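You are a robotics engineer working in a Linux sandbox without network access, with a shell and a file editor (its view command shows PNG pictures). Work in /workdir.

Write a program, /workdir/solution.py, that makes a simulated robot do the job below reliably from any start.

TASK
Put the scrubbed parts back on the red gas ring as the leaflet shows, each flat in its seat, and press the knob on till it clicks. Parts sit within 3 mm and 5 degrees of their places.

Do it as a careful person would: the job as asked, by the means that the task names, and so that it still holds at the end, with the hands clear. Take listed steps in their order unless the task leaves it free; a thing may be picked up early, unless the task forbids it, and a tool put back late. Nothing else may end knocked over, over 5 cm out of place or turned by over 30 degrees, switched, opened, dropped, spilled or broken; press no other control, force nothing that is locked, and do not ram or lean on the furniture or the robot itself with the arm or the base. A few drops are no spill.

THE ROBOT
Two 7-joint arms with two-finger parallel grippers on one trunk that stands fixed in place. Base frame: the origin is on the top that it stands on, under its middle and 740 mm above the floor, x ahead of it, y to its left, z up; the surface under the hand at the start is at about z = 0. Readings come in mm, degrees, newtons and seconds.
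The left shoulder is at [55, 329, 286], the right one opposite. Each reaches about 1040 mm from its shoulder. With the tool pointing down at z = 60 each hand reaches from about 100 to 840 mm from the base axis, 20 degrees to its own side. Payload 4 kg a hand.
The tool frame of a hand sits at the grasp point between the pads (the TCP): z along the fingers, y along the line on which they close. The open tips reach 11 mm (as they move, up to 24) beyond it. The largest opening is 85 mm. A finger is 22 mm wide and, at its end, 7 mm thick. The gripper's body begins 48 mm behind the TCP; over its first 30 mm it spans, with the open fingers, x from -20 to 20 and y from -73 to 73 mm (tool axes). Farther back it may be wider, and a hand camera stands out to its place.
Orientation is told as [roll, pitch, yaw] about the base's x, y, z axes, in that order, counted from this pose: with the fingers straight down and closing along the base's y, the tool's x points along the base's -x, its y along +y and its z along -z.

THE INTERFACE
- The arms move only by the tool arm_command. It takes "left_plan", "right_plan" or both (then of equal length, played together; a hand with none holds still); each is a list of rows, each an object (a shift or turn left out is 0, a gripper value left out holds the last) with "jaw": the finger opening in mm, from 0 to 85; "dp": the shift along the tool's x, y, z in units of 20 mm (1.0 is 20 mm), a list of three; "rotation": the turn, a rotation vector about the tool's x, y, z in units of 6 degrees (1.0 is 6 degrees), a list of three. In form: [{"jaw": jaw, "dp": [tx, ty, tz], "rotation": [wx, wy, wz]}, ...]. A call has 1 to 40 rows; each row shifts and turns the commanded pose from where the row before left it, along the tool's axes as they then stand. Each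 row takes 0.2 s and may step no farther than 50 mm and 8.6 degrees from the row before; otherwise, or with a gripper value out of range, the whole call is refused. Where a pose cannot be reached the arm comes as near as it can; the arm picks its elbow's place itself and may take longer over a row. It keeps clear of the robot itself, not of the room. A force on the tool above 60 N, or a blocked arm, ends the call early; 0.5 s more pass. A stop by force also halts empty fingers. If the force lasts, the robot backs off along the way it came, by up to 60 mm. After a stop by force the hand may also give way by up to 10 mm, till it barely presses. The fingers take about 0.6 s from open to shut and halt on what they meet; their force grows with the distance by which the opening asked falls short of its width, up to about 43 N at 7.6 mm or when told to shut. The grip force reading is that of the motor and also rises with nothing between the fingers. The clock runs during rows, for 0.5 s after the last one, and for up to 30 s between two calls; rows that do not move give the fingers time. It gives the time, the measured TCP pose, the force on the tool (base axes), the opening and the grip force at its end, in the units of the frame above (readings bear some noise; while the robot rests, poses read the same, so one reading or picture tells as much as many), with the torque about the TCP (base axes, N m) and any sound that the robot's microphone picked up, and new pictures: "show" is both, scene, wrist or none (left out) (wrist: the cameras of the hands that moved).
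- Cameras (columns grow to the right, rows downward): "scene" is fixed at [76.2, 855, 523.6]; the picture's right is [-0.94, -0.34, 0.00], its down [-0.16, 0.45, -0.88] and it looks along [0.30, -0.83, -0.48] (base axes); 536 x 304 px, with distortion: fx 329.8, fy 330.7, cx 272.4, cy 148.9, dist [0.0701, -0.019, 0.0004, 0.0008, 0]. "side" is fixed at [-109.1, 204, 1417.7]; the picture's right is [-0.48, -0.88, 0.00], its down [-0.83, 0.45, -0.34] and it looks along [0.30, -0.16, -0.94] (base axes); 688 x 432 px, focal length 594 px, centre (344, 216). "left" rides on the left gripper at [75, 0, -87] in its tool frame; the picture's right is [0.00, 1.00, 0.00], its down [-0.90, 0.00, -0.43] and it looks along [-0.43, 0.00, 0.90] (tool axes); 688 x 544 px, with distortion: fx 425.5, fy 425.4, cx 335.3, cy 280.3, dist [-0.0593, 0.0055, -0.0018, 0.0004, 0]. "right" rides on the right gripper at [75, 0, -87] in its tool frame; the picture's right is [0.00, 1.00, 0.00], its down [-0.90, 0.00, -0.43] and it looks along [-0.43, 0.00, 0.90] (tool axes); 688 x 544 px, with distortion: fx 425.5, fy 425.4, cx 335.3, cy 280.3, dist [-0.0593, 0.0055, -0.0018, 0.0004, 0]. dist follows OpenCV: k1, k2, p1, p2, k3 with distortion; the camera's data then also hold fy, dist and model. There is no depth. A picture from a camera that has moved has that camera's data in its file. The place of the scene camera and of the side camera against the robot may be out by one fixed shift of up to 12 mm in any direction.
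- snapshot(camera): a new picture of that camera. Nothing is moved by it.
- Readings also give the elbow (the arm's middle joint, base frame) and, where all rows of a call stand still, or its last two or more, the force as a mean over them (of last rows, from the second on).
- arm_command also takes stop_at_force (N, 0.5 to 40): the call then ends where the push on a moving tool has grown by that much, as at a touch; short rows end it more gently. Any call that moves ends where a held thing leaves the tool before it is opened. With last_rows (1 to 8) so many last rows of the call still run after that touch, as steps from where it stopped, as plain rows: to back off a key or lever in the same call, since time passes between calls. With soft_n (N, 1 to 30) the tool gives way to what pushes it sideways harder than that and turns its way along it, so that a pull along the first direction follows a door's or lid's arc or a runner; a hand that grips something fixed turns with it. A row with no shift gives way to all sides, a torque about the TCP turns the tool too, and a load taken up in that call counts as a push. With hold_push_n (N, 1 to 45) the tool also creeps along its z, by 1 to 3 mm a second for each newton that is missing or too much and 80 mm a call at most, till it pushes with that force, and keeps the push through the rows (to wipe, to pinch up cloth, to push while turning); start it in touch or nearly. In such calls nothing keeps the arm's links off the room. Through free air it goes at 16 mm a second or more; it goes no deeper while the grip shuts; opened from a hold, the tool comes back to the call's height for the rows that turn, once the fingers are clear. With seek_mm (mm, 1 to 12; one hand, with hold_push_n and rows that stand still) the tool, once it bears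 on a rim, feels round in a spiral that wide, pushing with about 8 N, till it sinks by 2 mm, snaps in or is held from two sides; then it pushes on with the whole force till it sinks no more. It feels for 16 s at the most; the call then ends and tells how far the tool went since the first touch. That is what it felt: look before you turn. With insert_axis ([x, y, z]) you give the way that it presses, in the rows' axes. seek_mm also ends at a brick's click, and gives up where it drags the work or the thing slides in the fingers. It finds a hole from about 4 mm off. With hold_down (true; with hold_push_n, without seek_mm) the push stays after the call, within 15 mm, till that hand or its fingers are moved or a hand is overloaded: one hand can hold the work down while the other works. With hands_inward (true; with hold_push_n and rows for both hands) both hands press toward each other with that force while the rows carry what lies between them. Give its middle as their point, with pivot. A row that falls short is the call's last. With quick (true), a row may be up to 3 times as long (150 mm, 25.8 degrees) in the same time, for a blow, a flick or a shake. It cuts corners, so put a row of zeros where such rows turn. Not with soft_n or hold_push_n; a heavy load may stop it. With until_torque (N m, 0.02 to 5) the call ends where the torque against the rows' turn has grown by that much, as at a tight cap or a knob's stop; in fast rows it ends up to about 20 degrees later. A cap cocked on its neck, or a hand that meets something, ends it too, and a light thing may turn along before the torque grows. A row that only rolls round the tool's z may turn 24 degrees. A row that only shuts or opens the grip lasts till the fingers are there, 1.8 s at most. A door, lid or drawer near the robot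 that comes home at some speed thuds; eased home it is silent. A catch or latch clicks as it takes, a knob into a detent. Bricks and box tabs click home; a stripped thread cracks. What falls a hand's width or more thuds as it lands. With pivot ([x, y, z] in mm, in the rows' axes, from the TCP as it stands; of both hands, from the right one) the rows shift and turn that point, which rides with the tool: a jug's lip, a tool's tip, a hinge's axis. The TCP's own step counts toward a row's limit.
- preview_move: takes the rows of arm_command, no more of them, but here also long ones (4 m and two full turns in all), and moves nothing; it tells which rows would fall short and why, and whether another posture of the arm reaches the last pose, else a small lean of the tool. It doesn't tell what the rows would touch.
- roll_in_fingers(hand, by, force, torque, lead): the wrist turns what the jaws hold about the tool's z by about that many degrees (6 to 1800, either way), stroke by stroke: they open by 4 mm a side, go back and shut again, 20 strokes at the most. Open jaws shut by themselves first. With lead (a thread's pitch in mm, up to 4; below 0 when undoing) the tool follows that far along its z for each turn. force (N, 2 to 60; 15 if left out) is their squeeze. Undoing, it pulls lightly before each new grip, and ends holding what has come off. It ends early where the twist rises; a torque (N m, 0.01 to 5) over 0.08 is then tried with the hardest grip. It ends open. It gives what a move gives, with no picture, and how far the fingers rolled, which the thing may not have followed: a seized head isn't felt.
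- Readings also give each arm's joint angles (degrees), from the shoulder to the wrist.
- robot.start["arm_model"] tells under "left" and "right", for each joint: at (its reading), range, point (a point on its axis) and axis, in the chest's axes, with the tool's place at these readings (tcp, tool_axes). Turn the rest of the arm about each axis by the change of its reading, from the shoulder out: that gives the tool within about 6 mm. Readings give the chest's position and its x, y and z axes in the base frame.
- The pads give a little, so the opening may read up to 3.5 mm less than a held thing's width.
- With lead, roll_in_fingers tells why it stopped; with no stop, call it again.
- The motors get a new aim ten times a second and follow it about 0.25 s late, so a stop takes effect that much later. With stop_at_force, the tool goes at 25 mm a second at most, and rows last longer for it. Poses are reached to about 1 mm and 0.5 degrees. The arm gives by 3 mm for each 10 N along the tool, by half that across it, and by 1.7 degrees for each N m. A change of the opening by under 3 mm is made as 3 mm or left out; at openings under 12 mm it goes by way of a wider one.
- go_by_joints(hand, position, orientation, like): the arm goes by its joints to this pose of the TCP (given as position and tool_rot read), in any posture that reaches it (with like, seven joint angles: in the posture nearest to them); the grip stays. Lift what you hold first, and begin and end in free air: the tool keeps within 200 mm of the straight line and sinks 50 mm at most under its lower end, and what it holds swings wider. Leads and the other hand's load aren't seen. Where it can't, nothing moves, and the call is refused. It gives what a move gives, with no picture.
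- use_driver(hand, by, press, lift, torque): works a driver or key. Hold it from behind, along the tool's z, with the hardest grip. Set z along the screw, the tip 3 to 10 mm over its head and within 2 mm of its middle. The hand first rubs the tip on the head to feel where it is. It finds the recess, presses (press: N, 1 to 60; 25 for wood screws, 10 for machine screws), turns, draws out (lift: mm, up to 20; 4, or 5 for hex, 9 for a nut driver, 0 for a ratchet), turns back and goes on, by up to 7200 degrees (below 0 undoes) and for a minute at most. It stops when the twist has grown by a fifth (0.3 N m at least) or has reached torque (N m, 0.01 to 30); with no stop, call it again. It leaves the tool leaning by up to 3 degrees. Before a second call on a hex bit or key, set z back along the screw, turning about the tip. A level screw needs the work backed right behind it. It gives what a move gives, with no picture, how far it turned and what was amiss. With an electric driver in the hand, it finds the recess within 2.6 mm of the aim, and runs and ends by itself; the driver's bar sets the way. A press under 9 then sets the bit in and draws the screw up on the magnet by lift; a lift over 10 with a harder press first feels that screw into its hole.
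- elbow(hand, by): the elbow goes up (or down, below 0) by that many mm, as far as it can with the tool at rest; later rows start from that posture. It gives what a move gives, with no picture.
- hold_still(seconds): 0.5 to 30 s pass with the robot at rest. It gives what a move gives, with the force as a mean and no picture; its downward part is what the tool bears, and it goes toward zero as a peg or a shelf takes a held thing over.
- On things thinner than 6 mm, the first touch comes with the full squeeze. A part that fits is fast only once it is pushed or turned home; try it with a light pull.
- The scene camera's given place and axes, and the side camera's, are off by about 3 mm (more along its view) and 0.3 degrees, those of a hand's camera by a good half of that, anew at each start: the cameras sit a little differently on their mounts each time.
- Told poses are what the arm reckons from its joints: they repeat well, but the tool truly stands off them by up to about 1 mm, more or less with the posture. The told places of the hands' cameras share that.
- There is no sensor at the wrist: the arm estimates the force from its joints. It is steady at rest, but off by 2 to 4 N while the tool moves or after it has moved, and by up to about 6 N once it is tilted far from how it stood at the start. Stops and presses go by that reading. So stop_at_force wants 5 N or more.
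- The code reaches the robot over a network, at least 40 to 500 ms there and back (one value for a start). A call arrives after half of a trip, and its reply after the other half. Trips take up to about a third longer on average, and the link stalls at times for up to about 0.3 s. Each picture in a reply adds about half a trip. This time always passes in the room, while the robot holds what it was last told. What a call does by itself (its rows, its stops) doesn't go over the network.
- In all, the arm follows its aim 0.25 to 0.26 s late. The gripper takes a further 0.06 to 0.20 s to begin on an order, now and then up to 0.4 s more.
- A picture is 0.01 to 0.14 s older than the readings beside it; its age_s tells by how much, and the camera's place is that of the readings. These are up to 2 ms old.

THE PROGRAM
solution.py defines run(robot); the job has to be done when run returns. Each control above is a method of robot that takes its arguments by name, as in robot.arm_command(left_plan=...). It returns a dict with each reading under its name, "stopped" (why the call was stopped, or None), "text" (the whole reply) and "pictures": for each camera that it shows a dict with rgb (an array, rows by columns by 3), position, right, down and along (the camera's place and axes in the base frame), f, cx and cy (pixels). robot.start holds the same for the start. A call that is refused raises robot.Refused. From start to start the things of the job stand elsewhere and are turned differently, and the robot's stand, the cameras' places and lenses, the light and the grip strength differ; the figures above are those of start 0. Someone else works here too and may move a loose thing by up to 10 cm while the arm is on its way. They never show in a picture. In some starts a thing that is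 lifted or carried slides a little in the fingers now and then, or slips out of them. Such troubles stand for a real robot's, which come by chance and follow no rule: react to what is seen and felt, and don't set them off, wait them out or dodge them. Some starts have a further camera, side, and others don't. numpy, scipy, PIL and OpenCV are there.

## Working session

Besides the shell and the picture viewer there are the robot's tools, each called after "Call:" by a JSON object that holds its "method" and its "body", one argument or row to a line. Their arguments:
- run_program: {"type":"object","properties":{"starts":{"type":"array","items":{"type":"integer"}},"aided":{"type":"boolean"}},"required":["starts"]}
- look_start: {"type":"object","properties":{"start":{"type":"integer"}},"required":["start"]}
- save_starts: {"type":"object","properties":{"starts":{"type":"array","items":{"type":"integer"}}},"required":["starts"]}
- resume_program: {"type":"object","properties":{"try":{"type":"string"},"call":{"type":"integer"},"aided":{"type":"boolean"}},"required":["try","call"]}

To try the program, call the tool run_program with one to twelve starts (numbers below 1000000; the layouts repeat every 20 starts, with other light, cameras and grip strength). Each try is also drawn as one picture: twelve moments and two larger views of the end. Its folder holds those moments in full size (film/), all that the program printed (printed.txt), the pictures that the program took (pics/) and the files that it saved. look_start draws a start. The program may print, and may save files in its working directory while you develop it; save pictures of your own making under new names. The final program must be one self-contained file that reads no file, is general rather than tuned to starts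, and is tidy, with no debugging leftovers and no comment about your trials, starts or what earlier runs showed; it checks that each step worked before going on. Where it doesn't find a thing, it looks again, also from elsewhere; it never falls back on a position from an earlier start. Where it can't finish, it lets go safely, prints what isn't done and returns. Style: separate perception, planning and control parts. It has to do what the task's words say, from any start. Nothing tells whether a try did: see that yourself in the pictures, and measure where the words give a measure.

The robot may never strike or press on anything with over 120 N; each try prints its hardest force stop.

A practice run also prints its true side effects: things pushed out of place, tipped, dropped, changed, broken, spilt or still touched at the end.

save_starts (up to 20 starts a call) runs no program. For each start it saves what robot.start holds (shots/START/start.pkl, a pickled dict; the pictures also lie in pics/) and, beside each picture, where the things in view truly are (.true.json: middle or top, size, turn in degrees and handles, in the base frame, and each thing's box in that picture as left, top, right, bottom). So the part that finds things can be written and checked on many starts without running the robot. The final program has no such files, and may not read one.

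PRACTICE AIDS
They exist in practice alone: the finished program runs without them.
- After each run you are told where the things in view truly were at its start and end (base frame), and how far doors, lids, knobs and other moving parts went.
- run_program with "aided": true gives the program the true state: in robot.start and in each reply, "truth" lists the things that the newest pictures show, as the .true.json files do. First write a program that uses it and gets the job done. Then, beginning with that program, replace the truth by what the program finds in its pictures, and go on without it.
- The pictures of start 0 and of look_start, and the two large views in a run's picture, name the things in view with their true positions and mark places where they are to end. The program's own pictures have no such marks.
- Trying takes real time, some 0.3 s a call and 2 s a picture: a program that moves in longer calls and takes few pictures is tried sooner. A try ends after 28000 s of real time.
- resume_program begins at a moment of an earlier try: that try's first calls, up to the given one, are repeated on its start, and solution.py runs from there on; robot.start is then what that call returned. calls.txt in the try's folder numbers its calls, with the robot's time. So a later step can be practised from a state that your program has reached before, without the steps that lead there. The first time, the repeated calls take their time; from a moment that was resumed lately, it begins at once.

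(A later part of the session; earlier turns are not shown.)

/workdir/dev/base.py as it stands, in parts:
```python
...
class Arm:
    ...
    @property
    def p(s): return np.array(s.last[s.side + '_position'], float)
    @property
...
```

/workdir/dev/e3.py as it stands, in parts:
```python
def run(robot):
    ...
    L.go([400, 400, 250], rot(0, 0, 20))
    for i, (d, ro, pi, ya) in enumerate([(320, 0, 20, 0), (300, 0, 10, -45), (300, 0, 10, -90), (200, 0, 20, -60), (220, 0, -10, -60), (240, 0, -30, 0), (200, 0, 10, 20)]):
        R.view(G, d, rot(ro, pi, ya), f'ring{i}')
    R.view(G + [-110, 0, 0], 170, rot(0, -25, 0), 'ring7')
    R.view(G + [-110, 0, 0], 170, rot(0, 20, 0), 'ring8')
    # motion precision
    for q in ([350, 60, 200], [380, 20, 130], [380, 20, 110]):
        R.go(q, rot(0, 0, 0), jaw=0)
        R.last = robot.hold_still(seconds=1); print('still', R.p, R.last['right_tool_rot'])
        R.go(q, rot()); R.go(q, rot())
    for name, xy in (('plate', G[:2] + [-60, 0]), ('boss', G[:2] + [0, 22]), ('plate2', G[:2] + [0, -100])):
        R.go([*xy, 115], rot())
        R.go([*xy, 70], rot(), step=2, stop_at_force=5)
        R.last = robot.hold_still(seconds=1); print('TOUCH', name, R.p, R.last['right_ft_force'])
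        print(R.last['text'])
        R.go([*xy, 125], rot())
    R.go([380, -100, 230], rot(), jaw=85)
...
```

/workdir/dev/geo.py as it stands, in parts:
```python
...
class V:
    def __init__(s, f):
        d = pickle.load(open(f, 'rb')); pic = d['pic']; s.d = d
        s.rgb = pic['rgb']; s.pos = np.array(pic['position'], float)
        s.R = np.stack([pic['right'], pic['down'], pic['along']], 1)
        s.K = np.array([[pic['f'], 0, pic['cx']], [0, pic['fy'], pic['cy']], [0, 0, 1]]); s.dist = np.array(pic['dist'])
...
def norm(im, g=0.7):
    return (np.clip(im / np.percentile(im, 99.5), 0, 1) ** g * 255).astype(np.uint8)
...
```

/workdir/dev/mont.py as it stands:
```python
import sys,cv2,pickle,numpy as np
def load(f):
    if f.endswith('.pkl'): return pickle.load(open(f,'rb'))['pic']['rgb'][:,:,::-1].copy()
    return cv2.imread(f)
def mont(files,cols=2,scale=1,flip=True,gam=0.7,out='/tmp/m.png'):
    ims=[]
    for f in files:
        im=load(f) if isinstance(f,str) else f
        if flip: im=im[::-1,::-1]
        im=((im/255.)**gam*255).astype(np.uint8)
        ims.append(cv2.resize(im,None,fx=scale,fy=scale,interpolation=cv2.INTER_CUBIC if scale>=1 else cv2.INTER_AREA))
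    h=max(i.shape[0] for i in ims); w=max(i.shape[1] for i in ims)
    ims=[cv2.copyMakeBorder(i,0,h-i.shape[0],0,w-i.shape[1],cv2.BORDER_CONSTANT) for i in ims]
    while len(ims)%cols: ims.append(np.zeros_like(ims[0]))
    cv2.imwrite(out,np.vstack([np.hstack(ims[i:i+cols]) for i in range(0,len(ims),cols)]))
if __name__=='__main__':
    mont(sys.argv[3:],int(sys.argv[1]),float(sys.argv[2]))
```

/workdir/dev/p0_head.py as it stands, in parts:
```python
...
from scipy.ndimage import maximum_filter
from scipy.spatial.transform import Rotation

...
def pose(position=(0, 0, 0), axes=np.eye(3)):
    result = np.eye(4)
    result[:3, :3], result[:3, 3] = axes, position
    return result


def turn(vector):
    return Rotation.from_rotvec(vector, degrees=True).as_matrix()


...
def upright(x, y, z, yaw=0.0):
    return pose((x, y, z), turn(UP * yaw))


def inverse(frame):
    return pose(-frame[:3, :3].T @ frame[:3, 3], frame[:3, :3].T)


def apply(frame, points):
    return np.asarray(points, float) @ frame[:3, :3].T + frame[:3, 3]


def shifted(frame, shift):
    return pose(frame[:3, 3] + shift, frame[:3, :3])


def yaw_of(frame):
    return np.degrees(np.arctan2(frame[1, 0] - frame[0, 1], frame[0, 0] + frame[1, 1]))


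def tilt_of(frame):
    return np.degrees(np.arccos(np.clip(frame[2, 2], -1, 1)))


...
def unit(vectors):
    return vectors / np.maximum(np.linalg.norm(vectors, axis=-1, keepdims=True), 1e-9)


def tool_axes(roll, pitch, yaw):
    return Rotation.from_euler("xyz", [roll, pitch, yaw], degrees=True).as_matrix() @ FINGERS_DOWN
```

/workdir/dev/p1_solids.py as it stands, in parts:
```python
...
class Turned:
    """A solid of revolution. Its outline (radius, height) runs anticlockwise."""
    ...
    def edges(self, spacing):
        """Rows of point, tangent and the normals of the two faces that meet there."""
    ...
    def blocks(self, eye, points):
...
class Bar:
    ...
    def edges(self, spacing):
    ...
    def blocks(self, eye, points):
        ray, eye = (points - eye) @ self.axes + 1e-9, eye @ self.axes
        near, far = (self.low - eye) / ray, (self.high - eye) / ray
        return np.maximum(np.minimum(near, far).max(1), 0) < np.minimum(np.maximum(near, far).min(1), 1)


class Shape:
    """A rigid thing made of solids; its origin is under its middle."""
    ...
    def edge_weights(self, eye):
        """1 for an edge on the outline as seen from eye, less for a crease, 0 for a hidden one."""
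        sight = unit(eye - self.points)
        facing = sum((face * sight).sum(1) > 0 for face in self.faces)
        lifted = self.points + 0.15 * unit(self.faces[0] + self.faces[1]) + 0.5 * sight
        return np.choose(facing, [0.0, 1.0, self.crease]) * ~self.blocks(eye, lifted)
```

View /tmp/m.png

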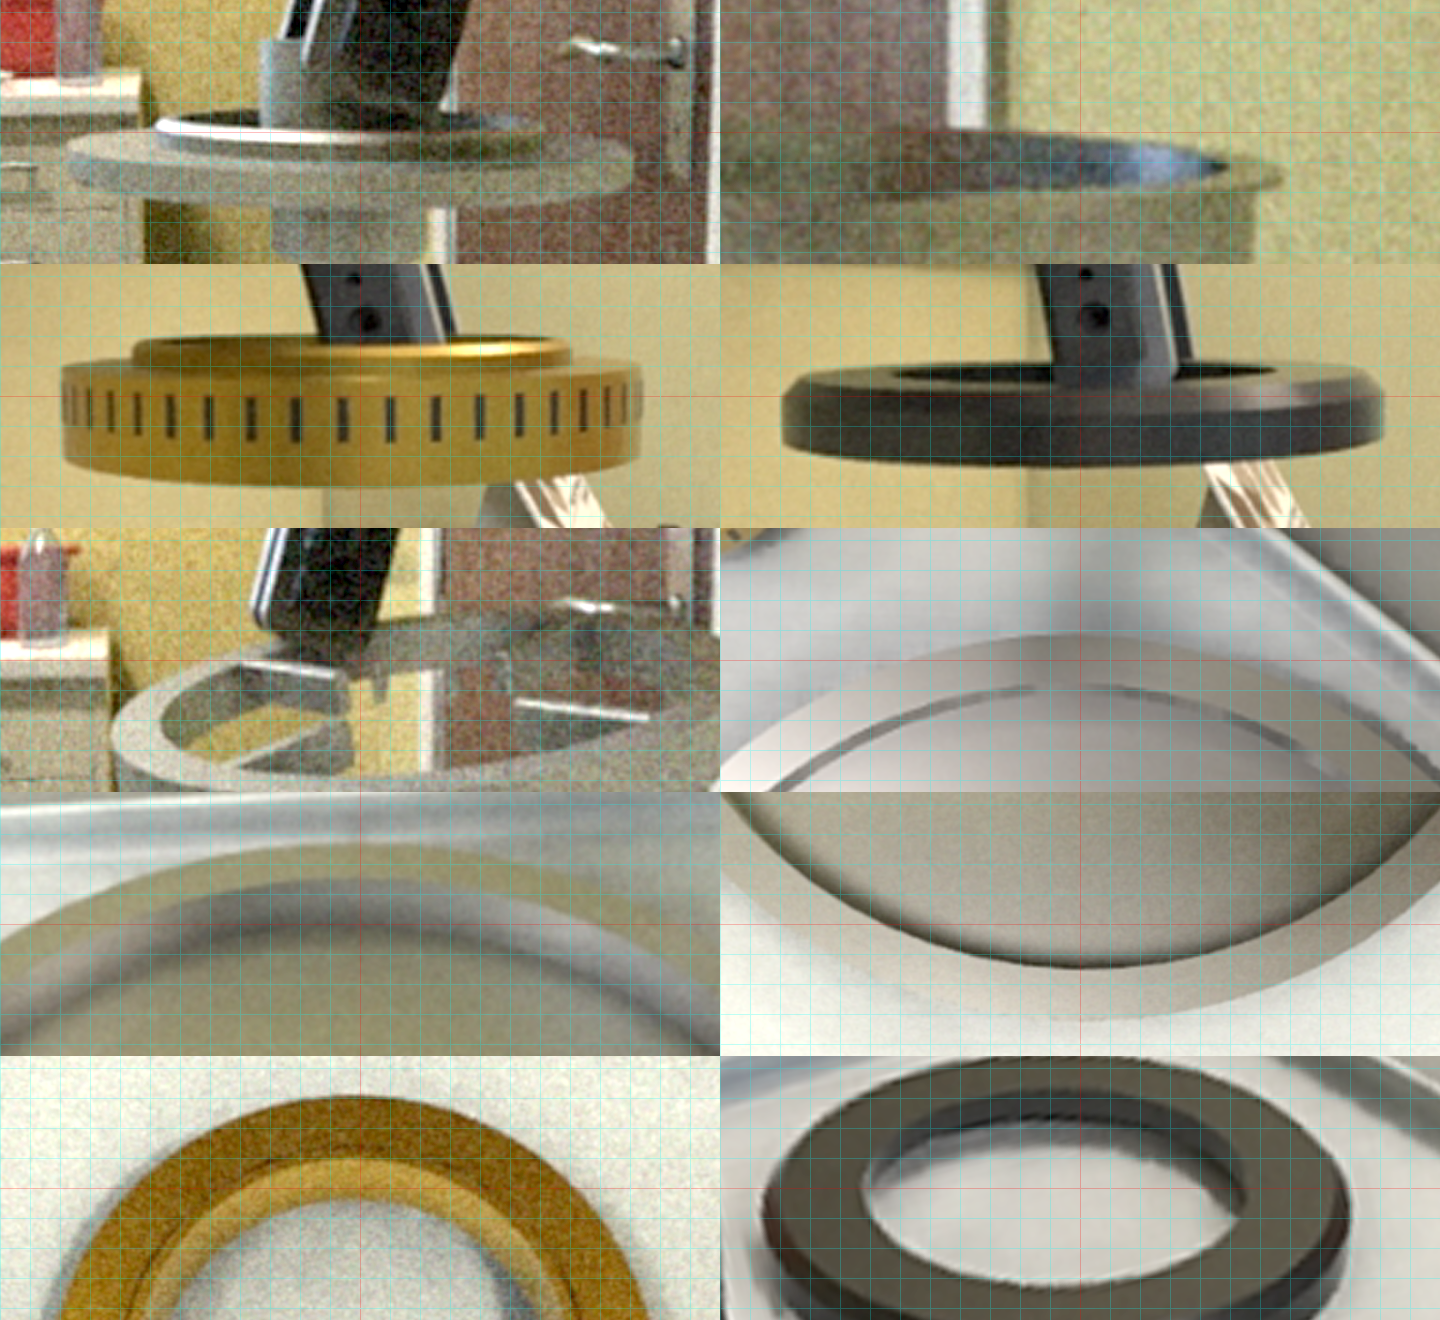

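```bash
cd /workdir; cat > dev/p2_models.py <<'EOF'

# ----------------------------------------------------------------------------------------------
# What the things look like and where they belong (gas ring axes: x to its back, z up)
# ----------------------------------------------------------------------------------------------

QUARTERS = (0, 90, 180, 270)
CORNERS = [(x, y) for x in (-78, 78) for y in (-78, 78)]
TRAY_FLOOR = 4.0
PLATE = 62.0
SPINDLE = (-125.0, 0.0)


def on_plate(outline, **options):
    return Turned([(radius, PLATE + height) for radius, height in outline], **options)


GAS_RING = Shape([
    Bar((-160, -125, 0), (120, 125, PLATE - 1), along=""),
    Bar((-160, -125, PLATE - 1), (120, 125, PLATE), along="xy"),
    on_plate([(13.5, 0), (33.5, 0), (33.5, 15), (30.5, 18), (15, 18), (13.5, 16.5)], hidden=(0, 1)),
    on_plate([(0, 0), (4, 0), (4, 10.8), (2.8, 12), (0, 12)], at=SPINDLE),
    *[on_plate([(6.5, 0), (10.5, 0), (10.5, 5), (8, 5), (6.5, 3.5)], at=c, hidden=(0,)) for c in CORNERS],
], crease=0.8)


@dataclass(frozen=True)
class Kind:
    name: str
    shape: Shape
    seat: tuple        # where its origin belongs on the gas ring
    radius: float
    height: float
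    entry: float       # how far above its seat it first meets what guides it
    grip_radius: float  # from its middle to the middle of the grip
    grip_width: float
    grip_floor: float  # the fingertips stay above this height on it
    colour: str
    square: bool = False  # it fits four ways round, not any way


DISH = Kind("drip dish", Shape([
    Turned([(34.5, 0), (80, 0), (80, 12), (84, 12), (84, 14), (76, 14), (76, 2), (34.5, 2)], hidden=(1, 2, 6))], spacing=4),
    (0, 0, PLATE), 84, 14, 18, 79.5, 8, 4.0, "steel")
BASE = Kind("burner base", Shape([
    Turned([(0, 0), (12.7, 0), (12.7, 12), (46, 12), (46, 18), (31.5, 18), (31.5, 20.3), (30.5, 21.3), (29, 21.3), (29, 18),
            (15, 18), (15, 36), (9.5, 36), (8, 34.5), (8, 26), (0, 26)], hidden=(2, 5, 9, 10, 14))]),
    (0, 0, PLATE + 6), 46, 36, 12, 0, 30, 22.5, "steel")
LARGE_CROWN = Kind("large crown", Shape([
    Turned([(32.3, 0), (47, 0), (47, 14), (35.5, 14), (35.5, 17), (34.5, 18), (32.3, 18)], hidden=(3,))]),
    (0, 0, PLATE + 24), 47, 18, 3.5, 38.7, 16, 5.0, "brass")
COVER = Kind("cover ring", Shape([
    Turned([(36.5, 0), (49, 0), (49, 7), (46, 10), (31, 10), (31, 4), (36.5, 4)], hidden=(6,))], crease=0.3),
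    (0, 0, PLATE + 38), 49, 10, 4, 39, 19, 1.5, "black")
SMALL_CROWN = Kind("small crown", Shape([
    Turned([(0, 0), (7.3, 0), (7.3, 9), (17, 9), (17, 21), (11, 21), (11, 23.7), (9.7, 25), (0, 25)], hidden=(2, 5))], spacing=2),
    (0, 0, PLATE + 33), 17, 25, 9, 0, 34, 11.0, "brass")
CAP = Kind("burner cap", Shape([
    Turned([(12, 0), (19.5, 0), (19.5, 7.5), (17, 10), (0, 10), (0, 4), (12, 4)], hidden=(6,))], spacing=2, crease=0.3),
    (0, 0, PLATE + 54), 19.5, 10, 4, 0, 39, 1.5, "black")
SUPPORT = Kind("pan support", Shape([
    *[Bar((74.5, -78, 31), (81.5, 78, 38), yaw, "y") for yaw in QUARTERS],
    *[Bar((35, -3.5, 65), (81.5, 3.5, 76), yaw, "xy") for yaw in QUARTERS],
    *[Bar((74.5, -3.5, 38), (81.5, 3.5, 66), yaw, "z") for yaw in QUARTERS],
    *[Turned([(0, 0), (5.5, 0), (5.5, 34), (0, 34)], at=c, hidden=(2,)) for c in CORNERS]], spacing=4, crease=0.1),
    (0, 0, PLATE), 118, 76, 5, 47, 7, 58.0, "black", square=True)
TRIVET = Kind("pot trivet", Shape([
    Turned([(45, 5), (53, 5), (53, 16), (45, 16)]),
    *[Bar((20, -2, 8), (45, 2, 16), yaw + 45, "x") for yaw in QUARTERS]], spacing=2.5),
    (0, 0, PLATE + 71), 53, 16, 5, 48.3, 8.5, 6.5, "steel", square=True)
KNOB = Kind("control knob", Shape([
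    Turned([(0, 0), (17.8, 0), (17.8, 17.5), (15.5, 20), (0, 20)])], spacing=2, crease=0.3),
    (*SPINDLE, PLATE + 1), 18, 20, 11, 0, 36, 5.0, "black")

LEAFLET_ORDER = (DISH, BASE, LARGE_CROWN, COVER, SMALL_CROWN, CAP, SUPPORT, TRIVET, KNOB)

CAMERA_IN_TOOL = pose((75, 0, -87), np.array([(0, 1, 0), (-0.9035, 0, -0.4286), (-0.4286, 0, 0.9035)]).T)


def fingertip(opening):
    """How far the fingertips reach beyond the TCP; they swing on links."""
    return np.sqrt(57.5 ** 2 - (opening / 2 - 5.5) ** 2) - 33.2


def gripper_bars(opening):
    """Pads, fingers, links and body of the gripper, in the tool's axes."""
    half, tip = opening / 2, fingertip(opening)
    bars = [Bar((-20, -73, -80), (20, 73, -48))]
    for side in (-1, 1):
        bars += [Bar((-11, side * half, tip - 38), (11, side * (half + 7.5), tip)),
                 Bar((-9, side * (half + 7), tip - 40), (9, side * (half + 14), tip - 9)),
                 Bar((-14, side * (half + 2), tip - 62), (14, side * (half + 29), tip - 32)),
                 Bar((-14, side * (half + 20), tip - 75), (14, side * (half + 45), tip - 46))]
    return bars

EOF
cat > dev/p3_vision.py <<'EOF'

# ----------------------------------------------------------------------------------------------
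# Perception: fitting the edges of a shape to pictures
# ----------------------------------------------------------------------------------------------

class View:
    """One picture of a hand camera, with the hand as it stood."""

    def __init__(self, picture, tool, opening, mount):
        axes = np.column_stack([picture["right"], picture["down"], picture["along"]])
        self.told = pose(picture["position"], Rotation.from_matrix(axes).as_matrix())
        self.camera = self.told @ mount
        self.tool, self.gripper = tool, gripper_bars(opening)
        self.focal = np.array([picture["f"], picture.get("fy", picture["f"])])
        self.centre = np.array([picture["cx"], picture["cy"]])
        self.lens = np.array(picture.get("dist", np.zeros(5)), float)
        self.rgb = cv2.GaussianBlur(picture["rgb"].astype(np.float32), (0, 0), 0.7)
        mix = np.array([(0.33, 0.34, 0.33), (0.35, 0, -0.35), (-0.2, 0.4, -0.2)], np.float32)
        self.channels = self.rgb @ mix.T
        slopes = np.linalg.norm(np.diff(self.channels[:320], axis=1), axis=2)
        self.faint = 0.9 * np.median(slopes) + 0.004 * np.median(self.channels[:320, :, 0])
        self._grain = {}

    def project(self, points):
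        local = apply(inverse(self.camera), points)
        depth = np.maximum(local[..., 2], 1.0)
        x, y = np.clip(local[..., 0] / depth, -2, 2), np.clip(local[..., 1] / depth, -2, 2)
        k1, k2, p1, p2, k3 = self.lens
        r2 = x * x + y * y
        gain = 1 + r2 * (k1 + r2 * (k2 + r2 * k3))
        bent = np.stack([x * gain + 2 * p1 * x * y + p2 * (r2 + 2 * x * x),
                         y * gain + 2 * p2 * x * y + p1 * (r2 + 2 * y * y)], axis=-1)
        return bent * self.focal + self.centre

    def shows(self, points, others=()):
        """Which points are in the picture and hidden neither by the fingers nor by other things."""
        pixels, eye = self.project(points), self.camera[:3, 3]
        seen = ((pixels > 5) & (pixels < np.array(self.rgb.shape[1::-1]) - 6)).all(axis=1)
        lifted = points + 1.5 * unit(eye - points)
        to_tool = inverse(self.tool)
        for bar in self.gripper:
            for dx, dy in ((-1, -1), (1, 1), (-1, 1), (1, -1)):
                seen &= ~bar.blocks(apply(to_tool, eye), apply(to_tool, points) + (dx, dy, 0))
        for shape, place in others:
            seen &= ~shape.blocks(apply(inverse(place), eye), apply(inverse(place), lifted))
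        return seen

    def edges_of(self, shape, place, others=()):
        """Visible edge points of a shape: place, direction and weight of each."""
        weights = shape.edge_weights(apply(inverse(place), self.camera[:3, 3]))
        index = np.flatnonzero(weights)
        index = index[self.shows(apply(place, shape.points[index]), others)]
        return apply(place, shape.points[index]), shape.tangents[index] @ place[:3, :3].T, weights[index]

    def normals(self, points, tangents):
        along = unit(self.project(points + 0.1 * tangents) - self.project(points))
        return np.stack([-along[..., 1], along[..., 0]], axis=-1)

    def edges_across(self, pixels, normals, span):
        """Along each normal: the offsets at which the picture has edges, and how clear they are."""
        steps = np.arange(-span - 2, span + 3)
        tangents = np.stack([normals[:, 1], -normals[:, 0]], axis=1)
        line = pixels[:, None] + steps[:, None] * normals[:, None]
        colour = np.mean([sample(self.channels, line + k * tangents[:, None]) for k in (-1.5, 0, 1.5)], axis=0)
        slope = np.linalg.norm(colour[:, 2:] - colour[:, :-2], axis=2) / 2
        before, here, after = slope[:, :-2], slope[:, 1:-1], slope[:, 2:]
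        peak = (here > before) & (here >= after)
        offsets = steps[2:-2] + peak * 0.5 * (before - after) / np.minimum(before - 2 * here + after, -1e-6)
        return offsets, peak * here ** 2 / (here ** 2 + (2 * self.faint) ** 2)

    def grain(self, blur):
        """Edge direction at each pixel, as a vector at twice its angle that is 1 long on clear edges."""
        if blur not in self._grain:
            smooth = cv2.GaussianBlur(self.channels, (0, 0), 1.0)
            gy, gx = np.gradient(smooth, axis=(0, 1))
            xx, yy, xy = (gx * gx).sum(2), (gy * gy).sum(2), (gx * gy).sum(2)
            field = np.dstack([xx - yy, 2 * xy]) / (xx + yy + np.float32(2.5 * self.faint) ** 2)[..., None]
            self._grain[blur] = cv2.GaussianBlur(field, (0, 0), blur)
        return self._grain[blur]


def sample(image, pixels):
    return cv2.remap(image, pixels.astype(np.float32), None, cv2.INTER_LINEAR)


@dataclass
class Fit:
    place: np.ndarray
    score: float          # share of the visible edges that the pictures bear out
    seen: float           # weight of the visible edges
    information: np.ndarray


def moved(place, step):
    """A pose shifted by step[:3] and turned about its own origin by step[3:], in the base's axes."""
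    return pose(place[:3, 3] + step[:3], turn(step[3:]) @ place[:3, :3])


def step_between(start, end):
    spin = Rotation.from_matrix(end[:3, :3] @ start[:3, :3].T).as_rotvec(degrees=True)
    return np.concatenate([end[:3, 3] - start[:3, 3], spin])


class EdgeMatch:
    """Picture edges near the edges of a posed shape, and how these move with the pose."""

    def __init__(self, bodies, pivot, views, others, span):
        rows = []
        for view in views:
            for body in bodies:
                points, tangents, weights = view.edges_of(*body, [*others, *(b for b in bodies if b is not body)])
                if len(points) == 0:
                    continue
                pixels, normals = view.project(points), view.normals(points, tangents)
                pull = np.stack([((view.project(points + 0.1 * axis) - pixels) * normals).sum(1) * 10
                                 for axis in np.eye(3)], axis=1)
                slopes = np.hstack([pull, np.radians(np.cross(points - pivot, pull))])
                rows.append((slopes, weights, *view.edges_across(pixels, normals, span)))
        rows = rows or [(np.zeros((1, 6)), np.zeros(1), np.zeros((1, 1)), np.zeros((1, 1)))]
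        self.slopes, self.weights, self.offsets, self.clarity = map(np.concatenate, zip(*rows))
        self.span = span

    def nearest(self, step, width):
        """For each edge point after the step: the way to the best picture edge, and its worth."""
        gaps = self.offsets - (self.slopes @ step)[:, None]
        worth = self.clarity * np.exp(-0.5 * (gaps / width) ** 2)
        best = np.arange(len(gaps)), worth.argmax(axis=1)
        return gaps[best], worth[best]

    def best_step(self, spread, prior_step, prior, width):
        """Random search, drawing in on its best steps."""
        grid = np.arange(-self.span, self.span + 0.25, 0.5)
        keep = slice(None, None, 1 + len(self.weights) // 400)
        table = np.stack([(self.clarity[keep] * np.exp(-0.5 * ((self.offsets[keep] - g) / width) ** 2)).max(axis=1)
                          for g in grid], axis=1)
        weights = self.weights[keep] * keep.step
        rng, rows = np.random.default_rng(0), np.arange(len(table))
        steps = np.vstack([np.zeros(6), rng.normal(size=(2500, 6)) * spread])
        for shrink in (0.4, 0.25, 0.15, 0.08, 0):
            cells = np.clip(np.rint((steps @ self.slopes[keep].T + self.span) * 2), 0, len(grid) - 1).astype(int)
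            gain = table[rows, cells] @ weights - 0.5 * (((steps - prior_step) / prior) ** 2).sum(axis=1)
            best = steps[np.argsort(-gain)[:25]]
            steps = np.vstack([best, np.repeat(best, 30, axis=0) + rng.normal(size=(750, 6)) * spread * shrink])
        return best[0]

    def settle(self, step, prior_step, prior, widths):
        """Robust least squares from the given step on."""
        for width in widths:
            gaps, worth = self.nearest(step, width)
            weighted = self.slopes.T * (worth * self.weights)
            information = weighted @ self.slopes
            step = step + np.linalg.solve(information + np.diag(prior ** -2), weighted @ gaps + (prior_step - step) / prior ** 2)
        return step, information


def fit_shape(shape, guess, spread, views, others=(), riders=()):
    """The pose near guess that suits the views best.

    spread: how far off the guess may be (shift, then turn, in the base's axes).
    others: (shape, pose) of things that may hide it. riders: (shape, pose on it) of things that move with it.
    """
    spread = np.maximum(np.array(spread, float), 1e-3)
    scale = max(view.focal[0] / np.linalg.norm(view.camera[:3, 3] - guess[:3, 3]) for view in views)
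    wander = np.hypot(spread[:3].max(), np.radians(spread[3:].max()) * np.abs(shape.points).max())
    place = guess
    for share in (1.0, 0.35, 0.0):
        bodies = [(shape, place), *((rider, place @ on) for rider, on in riders)]
        match = EdgeMatch(bodies, place[:3, 3], views, others, int(np.clip(2.2 * share * wander * scale, 4, 36)))
        home, step = step_between(place, guess), np.zeros(6)
        if share:
            step = match.best_step(spread * share, home, spread, max(1.0, 0.12 * share * wander * scale))
        step, information = match.settle(step, home, spread, (1.5, 1.2, 1.0, 0.8, 0.8, 0.8))
        place = moved(place, step)
    seen = match.weights.sum()
    return Fit(place, match.nearest(step, 0.9)[1] @ match.weights / max(seen, 20.0), seen, information)


def scan(shape, views, centre, reach, attitudes, count=4, pitch=3.0):
    """The likeliest poses of a shape within reach of centre; attitudes are its poses over the origin."""
    ticks = np.arange(-reach, reach + pitch / 2, pitch)
    spots = np.dstack([*np.meshgrid(centre[0] + ticks, centre[1] + ticks, indexing="ij"), np.zeros((len(ticks),) * 2)])
    votes = np.zeros((len(attitudes), len(ticks), len(ticks)))
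    tiles = np.array_split(np.arange(len(ticks)), max(1, round(reach / 50)))
    for view in views:
        for index, attitude in enumerate(attitudes):
            for rows, columns in ((np.ix_(r, c)) for r in tiles for c in tiles):
                tile = spots[rows, columns]
                middle = tile.mean(axis=(0, 1))
                weights = shape.edge_weights(apply(inverse(attitude), view.camera[:3, 3] - middle))
                chosen = np.flatnonzero(weights > 0.35)
                chosen = chosen[np.linspace(0, len(chosen) - 1, 70).astype(int)]
                points = apply(attitude, shape.points[chosen])
                nx, ny = view.normals(points + middle, shape.tangents[chosen] @ attitude[:3, :3].T).T
                field = sample(view.grain(1.5), view.project(tile.reshape(-1, 1, 3) + points))
                agreement = field[..., 0] * (nx * nx - ny * ny) + field[..., 1] * 2 * nx * ny
                votes[index, rows, columns] += agreement.mean(axis=1).reshape(tile.shape[:2])
    best, which = votes.max(axis=0), votes.argmax(axis=0)
    peaks = sorted(zip(*np.nonzero(best == maximum_filter(best, size=5))), key=lambda cell: -best[cell])
    return [shifted(attitudes[which[cell]], spots[cell]) for cell in peaks[:count]]

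EOF
cat > dev/lib.py <<'EOF'
import pickle, glob, json, time, os
for _f in sorted(glob.glob('/workdir/dev/p[0-9]_*.py')): exec(compile(open(_f).read(), _f, 'exec'))
from mont import mont
np.set_printoptions(precision=2, suppress=True, linewidth=200)
def oldview(f, opening=85, mount=np.eye(4)):
    d = pickle.load(open(f, 'rb')); v = View(d['pic'], pose(d['p'], d['R']), opening, mount); v.raw = d['pic']['rgb']; return v
def draw(v, bodies, others=(), zoom=2, pad=25, full=False, size=None):
    im = np.clip(v.rgb / np.percentile(v.rgb, 99), 0, 1) ** .7 * 255
    im = cv2.resize(im[:, :, ::-1].astype(np.uint8), None, fx=zoom, fy=zoom, interpolation=cv2.INTER_CUBIC); allp = []
    for b in bodies:
        P, T, W = v.edges_of(*b, [*others, *(o for o in bodies if o is not b)])
        if not len(P): continue
        uv = v.project(P); off, cl = v.edges_across(uv, v.normals(P, T), 4); q = (cl * np.exp(-.5 * (off / .9) ** 2)).max(1); allp.append(uv)
        for (x, y), k in zip((uv + .5) * zoom - .5, q): cv2.circle(im, (int(x * 16), int(y * 16)), 16, (0, 255, 0) if k > .4 else (0, 0, 255), -1, cv2.LINE_AA, 4)
    if allp and not full:
        a = np.concatenate(allp); lo = np.maximum(a.min(0) - pad, 0).astype(int) * zoom; hi = (a.max(0) + pad).astype(int) * zoom; im = im[lo[1]:hi[1], lo[0]:hi[0]]
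    if size: k = size / max(im.shape[:2]); im = cv2.resize(im, None, fx=k, fy=k, interpolation=cv2.INTER_AREA if k < 1 else cv2.INTER_CUBIC)
    return np.ascontiguousarray(im[::-1, ::-1])
def desc(T): return f"{T[:3,3]} yaw {yaw_of(T):.2f} tilt {tilt_of(T):.2f}"
EOF
cat > /tmp/t.py <<'EOF'
import sys; sys.path.insert(0,'dev')
from lib import *
D='runs/004_start1/'
ims=[]
for i in range(9):
    v=oldview(D+f'ring{i}.pkl'); t=time.time()
    f=fit_shape(GAS_RING,upright(392,14,0,-2),(3,3,2,.3,.3,1),[v])
    print(i,desc(f.place),apply(f.place,(0,0,62)),round(f.score,2),int(f.seen),round(time.time()-t,2),round(v.faint,2))
    if i in (0,5): ims.append(draw(v,[(GAS_RING,f.place)],size=700))
for i in range(5):
    v=oldview(D+f'support{i}.pkl'); f=fit_shape(SUPPORT.shape,upright(425,-318,4,9),(3,3,2,.3,.3,1),[v]); print(i,desc(f.place),round(f.score,2),int(f.seen))
    if i in (1,4): ims.append(draw(v,[(SUPPORT.shape,f.place)],size=700,zoom=3))
mont(ims,2,1,flip=False,gam=1)
EOF
python3 /tmp/t.py
```

```text
0 [390.17  15.45  -0.6 ] yaw -1.45 tilt 0.66 [390.88  15.4   61.4 ] 0.7 744 0.06 1.09
1 [391.61  15.92  -0.29] yaw -1.37 tilt 0.61 [392.25  15.74  61.71] 0.62 754 0.05 0.84
2 [393.02  15.21  -0.47] yaw -1.40 tilt 0.51 [393.55  15.07  61.53] 0.68 789 0.06 0.93
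3 [391.92  14.99  -1.15] yaw -1.35 tilt 0.39 [392.33  14.88  60.84] 0.64 594 0.07 0.77
4 [392.76  15.18  -2.08] yaw -1.57 tilt 0.26 [392.96  15.37  59.92] 0.64 642 0.06 0.79
5 [388.96  16.34  -0.62] yaw -1.21 tilt 0.36 [389.35  16.3   61.38] 0.71 627 0.06 0.71
6 [389.63  14.99  -1.44] yaw -1.28 tilt 0.65 [390.33  14.94  60.56] 0.69 555 0.05 0.81
7 [387.83  16.5   -1.  ] yaw -1.46 tilt 0.16 [387.99  16.57  61.  ] 0.61 736 0.08 0.7
8 [388.88  15.48  -0.63] yaw -1.40 tilt 0.03 [388.86  15.49  61.37] 0.58 456 0.1 0.86
0 [ 425.36 -317.7     1.09] yaw 9.12 tilt 0.02 0.86 476
1 [ 426.33 -316.36    1.2 ] yaw 9.23 tilt 0.06 0.8 480
2 [ 427.6  -318.06    1.33] yaw 9.18 tilt 0.24 0.83 483
3 [ 427.45 -319.43    1.16] yaw 9.11 tilt 0.24 0.86 473
4 [ 427.97 -318.71    1.05] yaw 9.21 tilt 0.13 0.84 451
```

View /tmp/m.png

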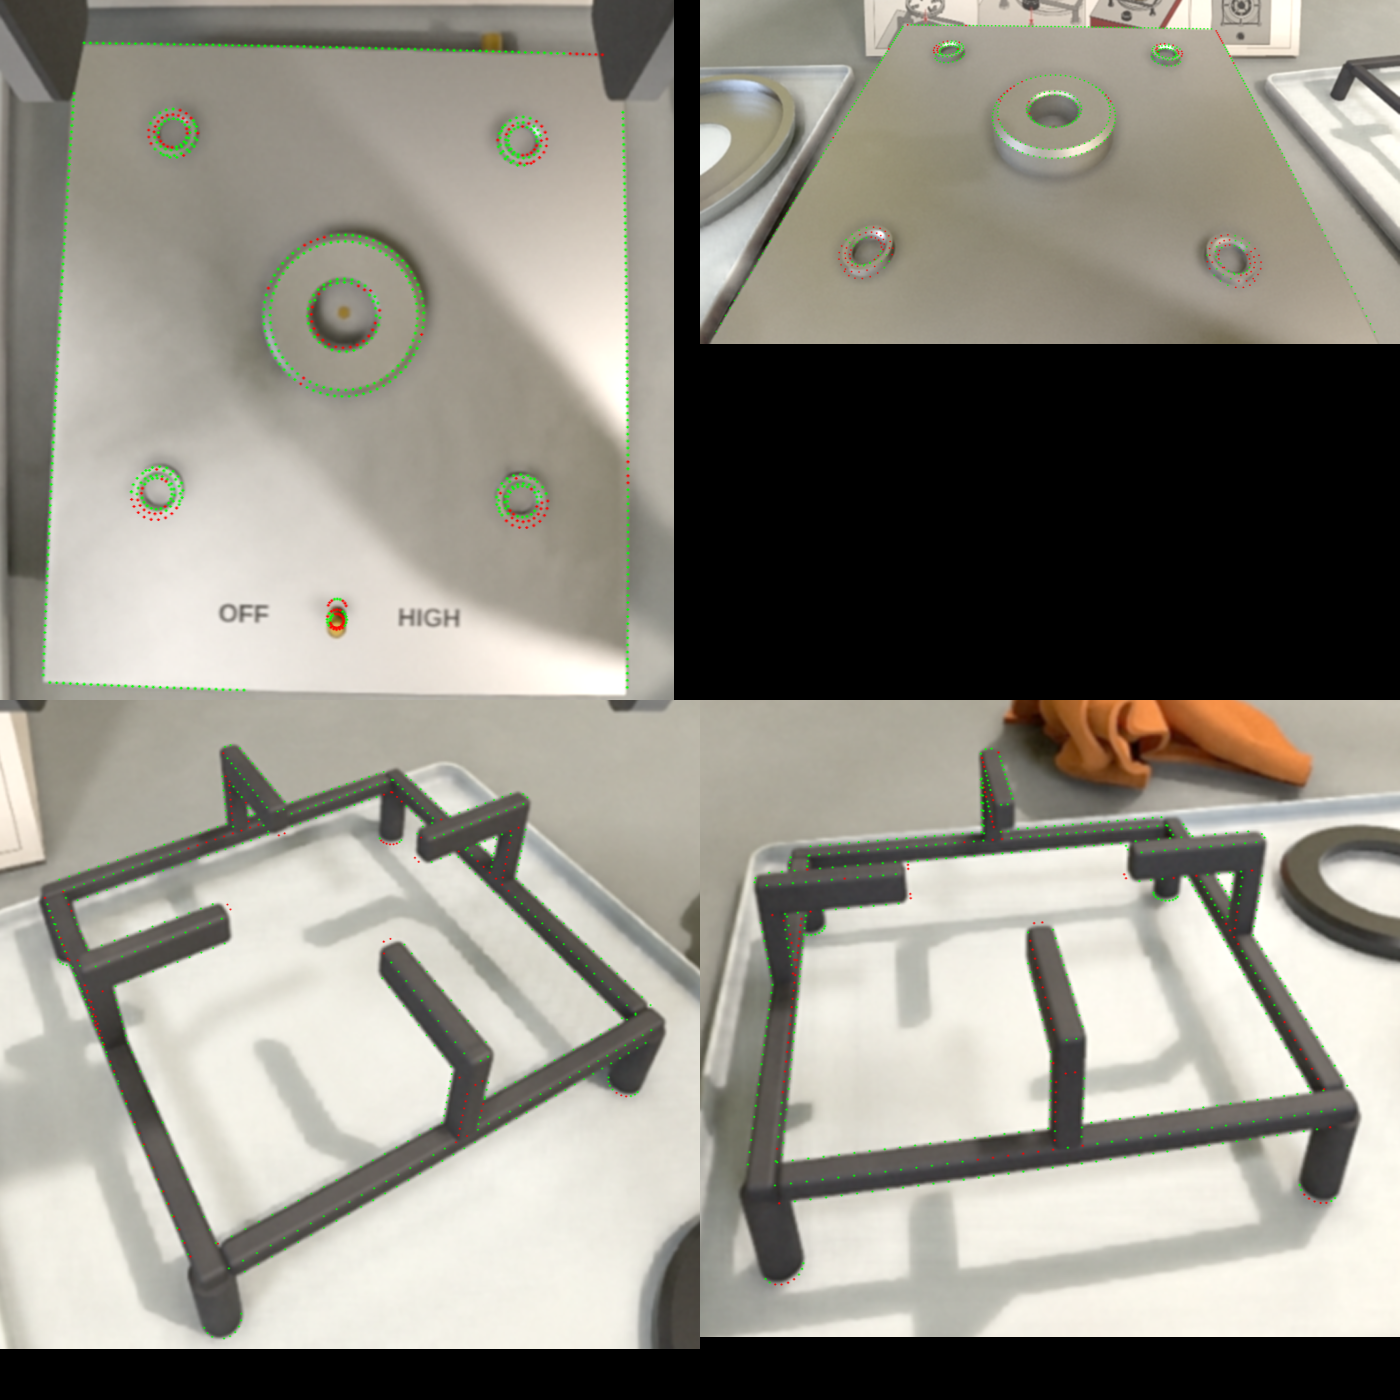

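```bash
cd /workdir; cat > dev/bundle.py <<'EOF'
from lib import *
def refine(build, params, obs, prior, fixed=(), iters=8, verbose=True):
    """obs: list of [views, place, others]"""
    names = [n for n in params if n not in fixed]; P = dict(params); prior = np.array(prior, float)
    homes = [o[1] for o in obs]
    for it in range(iters):
        S = build(**P); dP = []
        for n in names:
            for e in (1e-4, -1e-4):
                S2 = build(**{**P, n: P[n] + e})
                if len(S2.points) == len(S.points): break
            dP.append((S2.points - S.points) / e)
        dP = np.stack(dP, -1); H = np.eye(len(names)) * 2.0; g = np.zeros(len(names)); sc = []
        width = max(0.8, 2.5 - 0.4 * it)
        for o, home in zip(obs, homes):
            views, place, others = o
            f = fit_shape(S, home, prior, views, others); o[1] = place = f.place; sc.append(f.score)
            if f.score < 0.3: continue
            Js, rs, ws = [], [], []
            for v in views:
                w = S.edge_weights(apply(inverse(place), v.camera[:3, 3])); idx = np.flatnonzero(w); idx = idx[v.shows(apply(place, S.points[idx]), others)]
                if not len(idx): continue
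                X = apply(place, S.points[idx]); uv = v.project(X); nn = v.normals(X, S.tangents[idx] @ place[:3, :3].T)
                pull = np.stack([((v.project(X + .1 * a) - uv) * nn).sum(1) * 10 for a in np.eye(3)], 1)
                off, cl = v.edges_across(uv, nn, 7); worth = cl * np.exp(-.5 * (off / width) ** 2); b = np.arange(len(X)), worth.argmax(1)
                Js.append(np.hstack([pull, np.radians(np.cross(X - place[:3, 3], pull)), np.einsum('ni,nik->nk', pull @ place[:3, :3], dP[idx])])); rs.append(off[b]); ws.append(worth[b] * w[idx])
            J, r, w = map(np.concatenate, (Js, rs, ws)); A = (J.T * w) @ J; b = (J.T * w) @ r
            A[:6, :6] += np.diag(prior ** -2.); b[:6] += step_between(place, home) / prior ** 2
            K = A[6:, :6] @ np.linalg.inv(A[:6, :6]); H += A[6:, 6:] - K @ A[:6, 6:]; g += b[6:] - K @ b[:6]
        d = np.linalg.solve(H, g)
        for n, x in zip(names, d): P[n] += float(x)
    sd = np.sqrt(np.diag(np.linalg.inv(H)))
    print('score', np.mean(sc).round(3), np.min(sc).round(2), len(sc), ' '.join(f'{n}={P[n]:.2f}({s:.2f})' for n, s in zip(names, sd)))
    return P
def startviews(s):
    d = pickle.load(open(f'/workdir/shots/{s}/start.pkl', 'rb')); T = {}
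    for f in glob.glob(f'/workdir/shots/{s}/pics/*.true.json'):
        for t in json.load(open(f))['things']:
            if 'size' in t: T[t['name']] = upright(*t['centre'][:2], t['foot_top_z'][0], t['yaw'] + 90)
    T['gas ring'] = T['gas ring'] @ upright(15, 0, 0)
    return {c: View(d['pictures'][c], pose(d[c + '_position'], tool_axes(*d[c + '_tool_rot'])), 85, np.eye(4)) for c in ('left', 'right')}, T
EOF
cat > /tmp/t.py <<'EOF'
import sys; sys.path.insert(0,'dev')
from bundle import *
D='runs/004_start1/';F='runs/002_start0/'
def ring(x0,L,W,cu,cx,sx,sh,sr,R,Rc,Hc,H,ri,ric,co,cm,ch):
    return Shape([Bar((x0,-W,0),(x0+L,W,61),along=''),Bar((x0,-W,61),(x0+L,W,62),along='xy'),
    on_plate([(ri,0),(R,0),(R,Hc),(Rc,H),(ric,H),(ri,H-1.5)],hidden=(0,1)),on_plate([(0,0),(sr,0),(sr,sh-1.2),(sr-1.2,sh),(0,sh)],at=(sx,0)),
    *[on_plate([(cm-1.5,0),(co,0),(co,ch),(cm,ch),(cm-1.5,ch-1.5)],at=(a*cu+cx,b*cu),hidden=(0,)) for a in (-1,1) for b in (-1,1)]],crease=.8)
obs=[[[oldview(D+f'ring{i}.pkl')],upright(391,15,0,-1.4),()] for i in range(9)]+[[[oldview(F+f'ring{i}.pkl')],upright(381,15,0,5),()] for i in range(4)]
SV=[startviews(s) for s in range(1,20,2)]
obs+=[[[v['right']],T['gas ring'],()] for v,T in SV]
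refine(ring,dict(x0=-160.5,L=280,W=125,cu=77.5,cx=0,sx=-127,sh=12,sr=4,R=33.5,Rc=30.5,Hc=15,H=18,ri=13.5,ric=15,co=10.5,cm=8,ch=5),obs,(3,3,2,.4,.4,1),fixed=('W','cx'),iters=10)
def sup(fr,fw,f0,f1,ti,to,w,t0,t1,pr,lr,l0):
    return Shape([*[Bar((fr-fw,-74,f0),(fr+fw,74,f1),y,'y') for y in QUARTERS],*[Bar((ti,-w,t0),(to,w,t1),y,'xy') for y in QUARTERS],*[Bar((pr,-w,f1),(to,w,t0+.5),y,'z') for y in QUARTERS],
    *[Turned([(0,l0),(lr,l0),(lr,34),(0,34)],at=(a*fr,b*fr),hidden=(2,)) for a in (-1,1) for b in (-1,1)]],spacing=4,crease=.1)
obs=[[[oldview(D+f'support{i}.pkl')],upright(426,-318,4,9),()] for i in range(5)]+[[[oldview(F+f'{n}.pkl')],upright(458,-305,4,14),()] for n in ('rtray','support','lcrown')]
refine(sup,dict(fr=77,fw=3.5,f0=30,f1=37,ti=36,to=80.5,w=3.5,t0=65,t1=75.7,pr=73.5,lr=5.5,l0=0),obs,(3,3,2,.4,.4,1),fixed=('t1',),iters=10)
for o in obs: print(desc(o[1]))
EOF
python3 /tmp/t.py
```

```text
score 0.724 0.58 23 x0=-161.11(0.05) L=279.46(0.06) cu=77.16(0.02) sx=-128.60(0.05) sh=13.16(0.10) sr=3.90(0.03) R=33.66(0.02) Rc=30.64(0.02) Hc=15.12(0.08) H=18.08(0.06) ri=13.69(0.04) ric=15.00(0.03) co=10.36(0.02) cm=8.08(0.02) ch=5.24(0.06)
score 0.876 0.79 8 fr=77.32(0.19) fw=3.69(0.03) f0=32.07(0.15) f1=37.98(0.14) ti=35.97(0.13) to=80.66(0.21) w=3.73(0.03) t0=65.78(0.12) pr=74.46(0.21) lr=5.77(0.08) l0=2.63(0.26)
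[ 425.49 -317.75    3.16] yaw 9.13 tilt 0.06
[ 424.78 -315.8     2.57] yaw 9.21 tilt 0.07
[ 427.4  -316.97    3.05] yaw 9.17 tilt 0.19
[ 427.57 -319.2     2.93] yaw 9.12 tilt 0.25
[ 427.94 -316.55    2.23] yaw 9.20 tilt 0.11
[ 456.3  -305.55    5.39] yaw 14.00 tilt 0.05
[ 455.4  -305.48    3.56] yaw 13.87 tilt 0.22
[ 454.66 -305.2     3.1 ] yaw 13.93 tilt 0.22
```

```bash
cd /workdir; python3 - <<'EOF'
import re
s=open('dev/p2_models.py').read()
s=s.replace('for x in (-78, 78) for y in (-78, 78)','for x in (-77, 77) for y in (-77, 77)').replace('SPINDLE = (-125.0, 0.0)','SPINDLE = (-128.3, 0.0)')
a=s.index('GAS_RING = '); b=s.index('@dataclass')
s=s[:a]+'''GAS_RING = Shape([
    Bar((-160.8, -124.8, 0), (118.2, 124.8, PLATE - 1), along=""),
    Bar((-160.8, -124.8, PLATE - 1), (118.2, 124.8, PLATE), along="xy"),
    on_plate([(13.6, 0), (33.6, 0), (33.6, 15), (30.6, 18), (15, 18), (13.6, 16.5)], hidden=(0, 1)),
    on_plate([(0, 0), (3.9, 0), (3.9, 11.8), (2.7, 13), (0, 13)], at=SPINDLE),
    *[on_plate([(6.5, 0), (10.3, 0), (10.3, 5), (8, 5), (6.5, 3.5)], at=c, hidden=(0,)) for c in CORNERS],
], crease=0.8)


'''+s[b:]
a=s.index('    *[Bar((74.5, -78'); b=s.index('    (0, 0, PLATE), 118')
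s=s[:a]+'''    *[Bar((73.3, -74, 32), (80.7, 74, 38), yaw, "y") for yaw in QUARTERS],
    *[Bar((36, -3.7, 66), (80.4, 3.7, 75.7), yaw, "xy") for yaw in QUARTERS],
    *[Bar((74, -3.7, 38), (80.4, 3.7, 66.5), yaw, "z") for yaw in QUARTERS],
    *[Turned([(0, 2.3), (5.7, 2.3), (5.7, 34), (0, 34)], at=c, hidden=(2,)) for c in CORNERS]], spacing=4, crease=0.1),
'''+s[b:]
open('dev/p2_models.py','w').write(s)
s=open('dev/p0_head.py').read().replace('from scipy.spatial','from scipy.optimize import least_squares\nfrom scipy.spatial');open('dev/p0_head.py','w').write(s)
EOF
cat >> dev/p3_vision.py <<'EOF'

def calibrate(views, guess):
    """How a camera truly sits on its hand, from its views of the gas ring; and where that stands."""
    fits = [(view, fit_shape(GAS_RING, guess, (4, 4, 2.5, 0.4, 0.4, 1), [view])) for view in views]
    fits = [(view, fit) for view, fit in fits if fit.score > 0.4]
    slack = np.diag(np.array([0.5, 0.5, 0.5, 0.08, 0.08, 0.08]) ** 2)
    scales = [np.linalg.cholesky(np.linalg.inv(np.linalg.inv(fit.information + 1e-3 * np.eye(6)) + slack)).T for _, fit in fits]
    prior = np.array([2, 2, 2, 0.25, 0.25, 0.25, 50, 50, 0.6, 0.1, 0.1, 20])

    def misfit(steps):
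        mount, ring = moved(np.eye(4), steps[:6]), moved(guess, steps[6:])
        gaps = [scale @ step_between(view.camera @ inverse(view.told @ mount) @ ring, fit.place)
                for (view, fit), scale in zip(fits, scales)]
        return np.concatenate([*gaps, steps / prior])

    steps = least_squares(misfit, np.zeros(12), loss="soft_l1", f_scale=2).x
    return moved(np.eye(4), steps[:6]), moved(guess, steps[6:]), len(fits)

EOF
cat > /tmp/t.py <<'EOF'
import sys; sys.path.insert(0,'dev')
from bundle import *
D='runs/004_start1/';F='runs/002_start0/'
for sel in (range(9),(0,1,2),(0,2,4,5),(1,3,6,8)):
    M,G,n=calibrate([oldview(D+f'ring{i}.pkl') for i in sel],upright(392,14,0,-2)); print(step_between(np.eye(4),M),desc(G),n)
M,G,n=calibrate([oldview(D+f'ring{i}.pkl') for i in range(9)],upright(392,14,0,-2))
for i in range(9):
    v=oldview(D+f'ring{i}.pkl',mount=M); f=fit_shape(GAS_RING,G,(3,3,2,.3,.3,1),[v]); print(i,desc(f.place),apply(f.place,(0,0,62)),round(f.score,2))
for i in range(5):
    v=oldview(D+f'support{i}.pkl',mount=M); f=fit_shape(SUPPORT.shape,upright(425,-318,4,9),(3,3,2,.3,.3,1),[v]); print(i,desc(f.place),round(f.score,2),int(f.seen))
for K,c in ((LARGE_CROWN,(240,-282)),(COVER,(259,-405))):
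  for i in range(3):
    v=oldview(D+f'{K.name}{i}.pkl',mount=M); f=fit_shape(K.shape,upright(*c,4,9),(3,3,2,.3,.3,0),[v]); print(K.name,i,desc(f.place),round(f.score,2),int(f.seen))
EOF
python3 /tmp/t.py
```

```text
[-1.75 -0.4   1.89 -0.2  -0.07 -0.03] [391.48  13.65  -1.37] yaw -1.40 tilt 0.15 9
[-0.71  0.23  0.75 -0.15 -0.09 -0.07] [392.67  13.97   0.05] yaw -1.39 tilt 0.08 3
[-1.27 -0.3   1.85 -0.2  -0.12  0.01] [391.91  14.02  -0.83] yaw -1.46 tilt 0.08 4
[-1.74  0.48 -0.14 -0.11 -0.07  0.07] [391.55  13.29   0.09] yaw -1.50 tilt 0.13 4
0 [392.5   13.11  -1.17] yaw -1.48 tilt 0.17 [392.33  13.17  60.83] 0.78
1 [391.91  13.35  -1.25] yaw -1.39 tilt 0.09 [391.82  13.37  60.75] 0.72
2 [391.91  13.95  -1.05] yaw -1.43 tilt 0.18 [391.71  13.96  60.95] 0.77
3 [391.36  13.19  -2.21] yaw -1.40 tilt 0.28 [391.11  13.38  59.79] 0.8
4 [391.37  14.22  -0.95] yaw -1.44 tilt 0.10 [391.34  14.12  61.05] 0.77
5 [391.17  14.18  -0.92] yaw -1.32 tilt 0.11 [391.1   14.28  61.08] 0.82
6 [392.13  13.15  -2.19] yaw -1.41 tilt 0.25 [391.93  13.32  59.8 ] 0.82
7 [390.21  14.41  -1.52] yaw -1.33 tilt 0.15 [390.07  14.48  60.48] 0.76
8 [390.31  13.45  -2.02] yaw -1.41 tilt 0.31 [389.99  13.54  59.98] 0.82
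0 [ 425.71 -320.17    2.45] yaw 9.15 tilt 0.22 0.91 468
1 [ 425.38 -318.38    2.46] yaw 9.16 tilt 0.25 0.87 471
2 [ 425.47 -318.64    2.71] yaw 9.15 tilt 0.24 0.89 467
3 [ 425.18 -319.02    2.19] yaw 9.12 tilt 0.21 0.91 459
4 [ 425.75 -317.96    2.43] yaw 9.15 tilt 0.21 0.89 442
large crown 0 [ 239.55 -282.12    0.85] yaw 9.00 tilt 0.31 0.65 322
large crown 1 [ 239.48 -280.84    0.98] yaw 9.00 tilt 0.51 0.64 311
large crown 2 [ 239.6  -281.13   -0.08] yaw 9.00 tilt 0.27 0.66 312
cover ring 0 [ 260.17 -405.66    7.17] yaw 9.00 tilt 0.10 0.52 214
cover ring 1 [ 259.01 -404.76   -0.29] yaw 9.00 tilt 0.05 0.61 213
cover ring 2 [ 258.63 -404.75   -0.73] yaw 9.00 tilt 0.09 0.61 215
```

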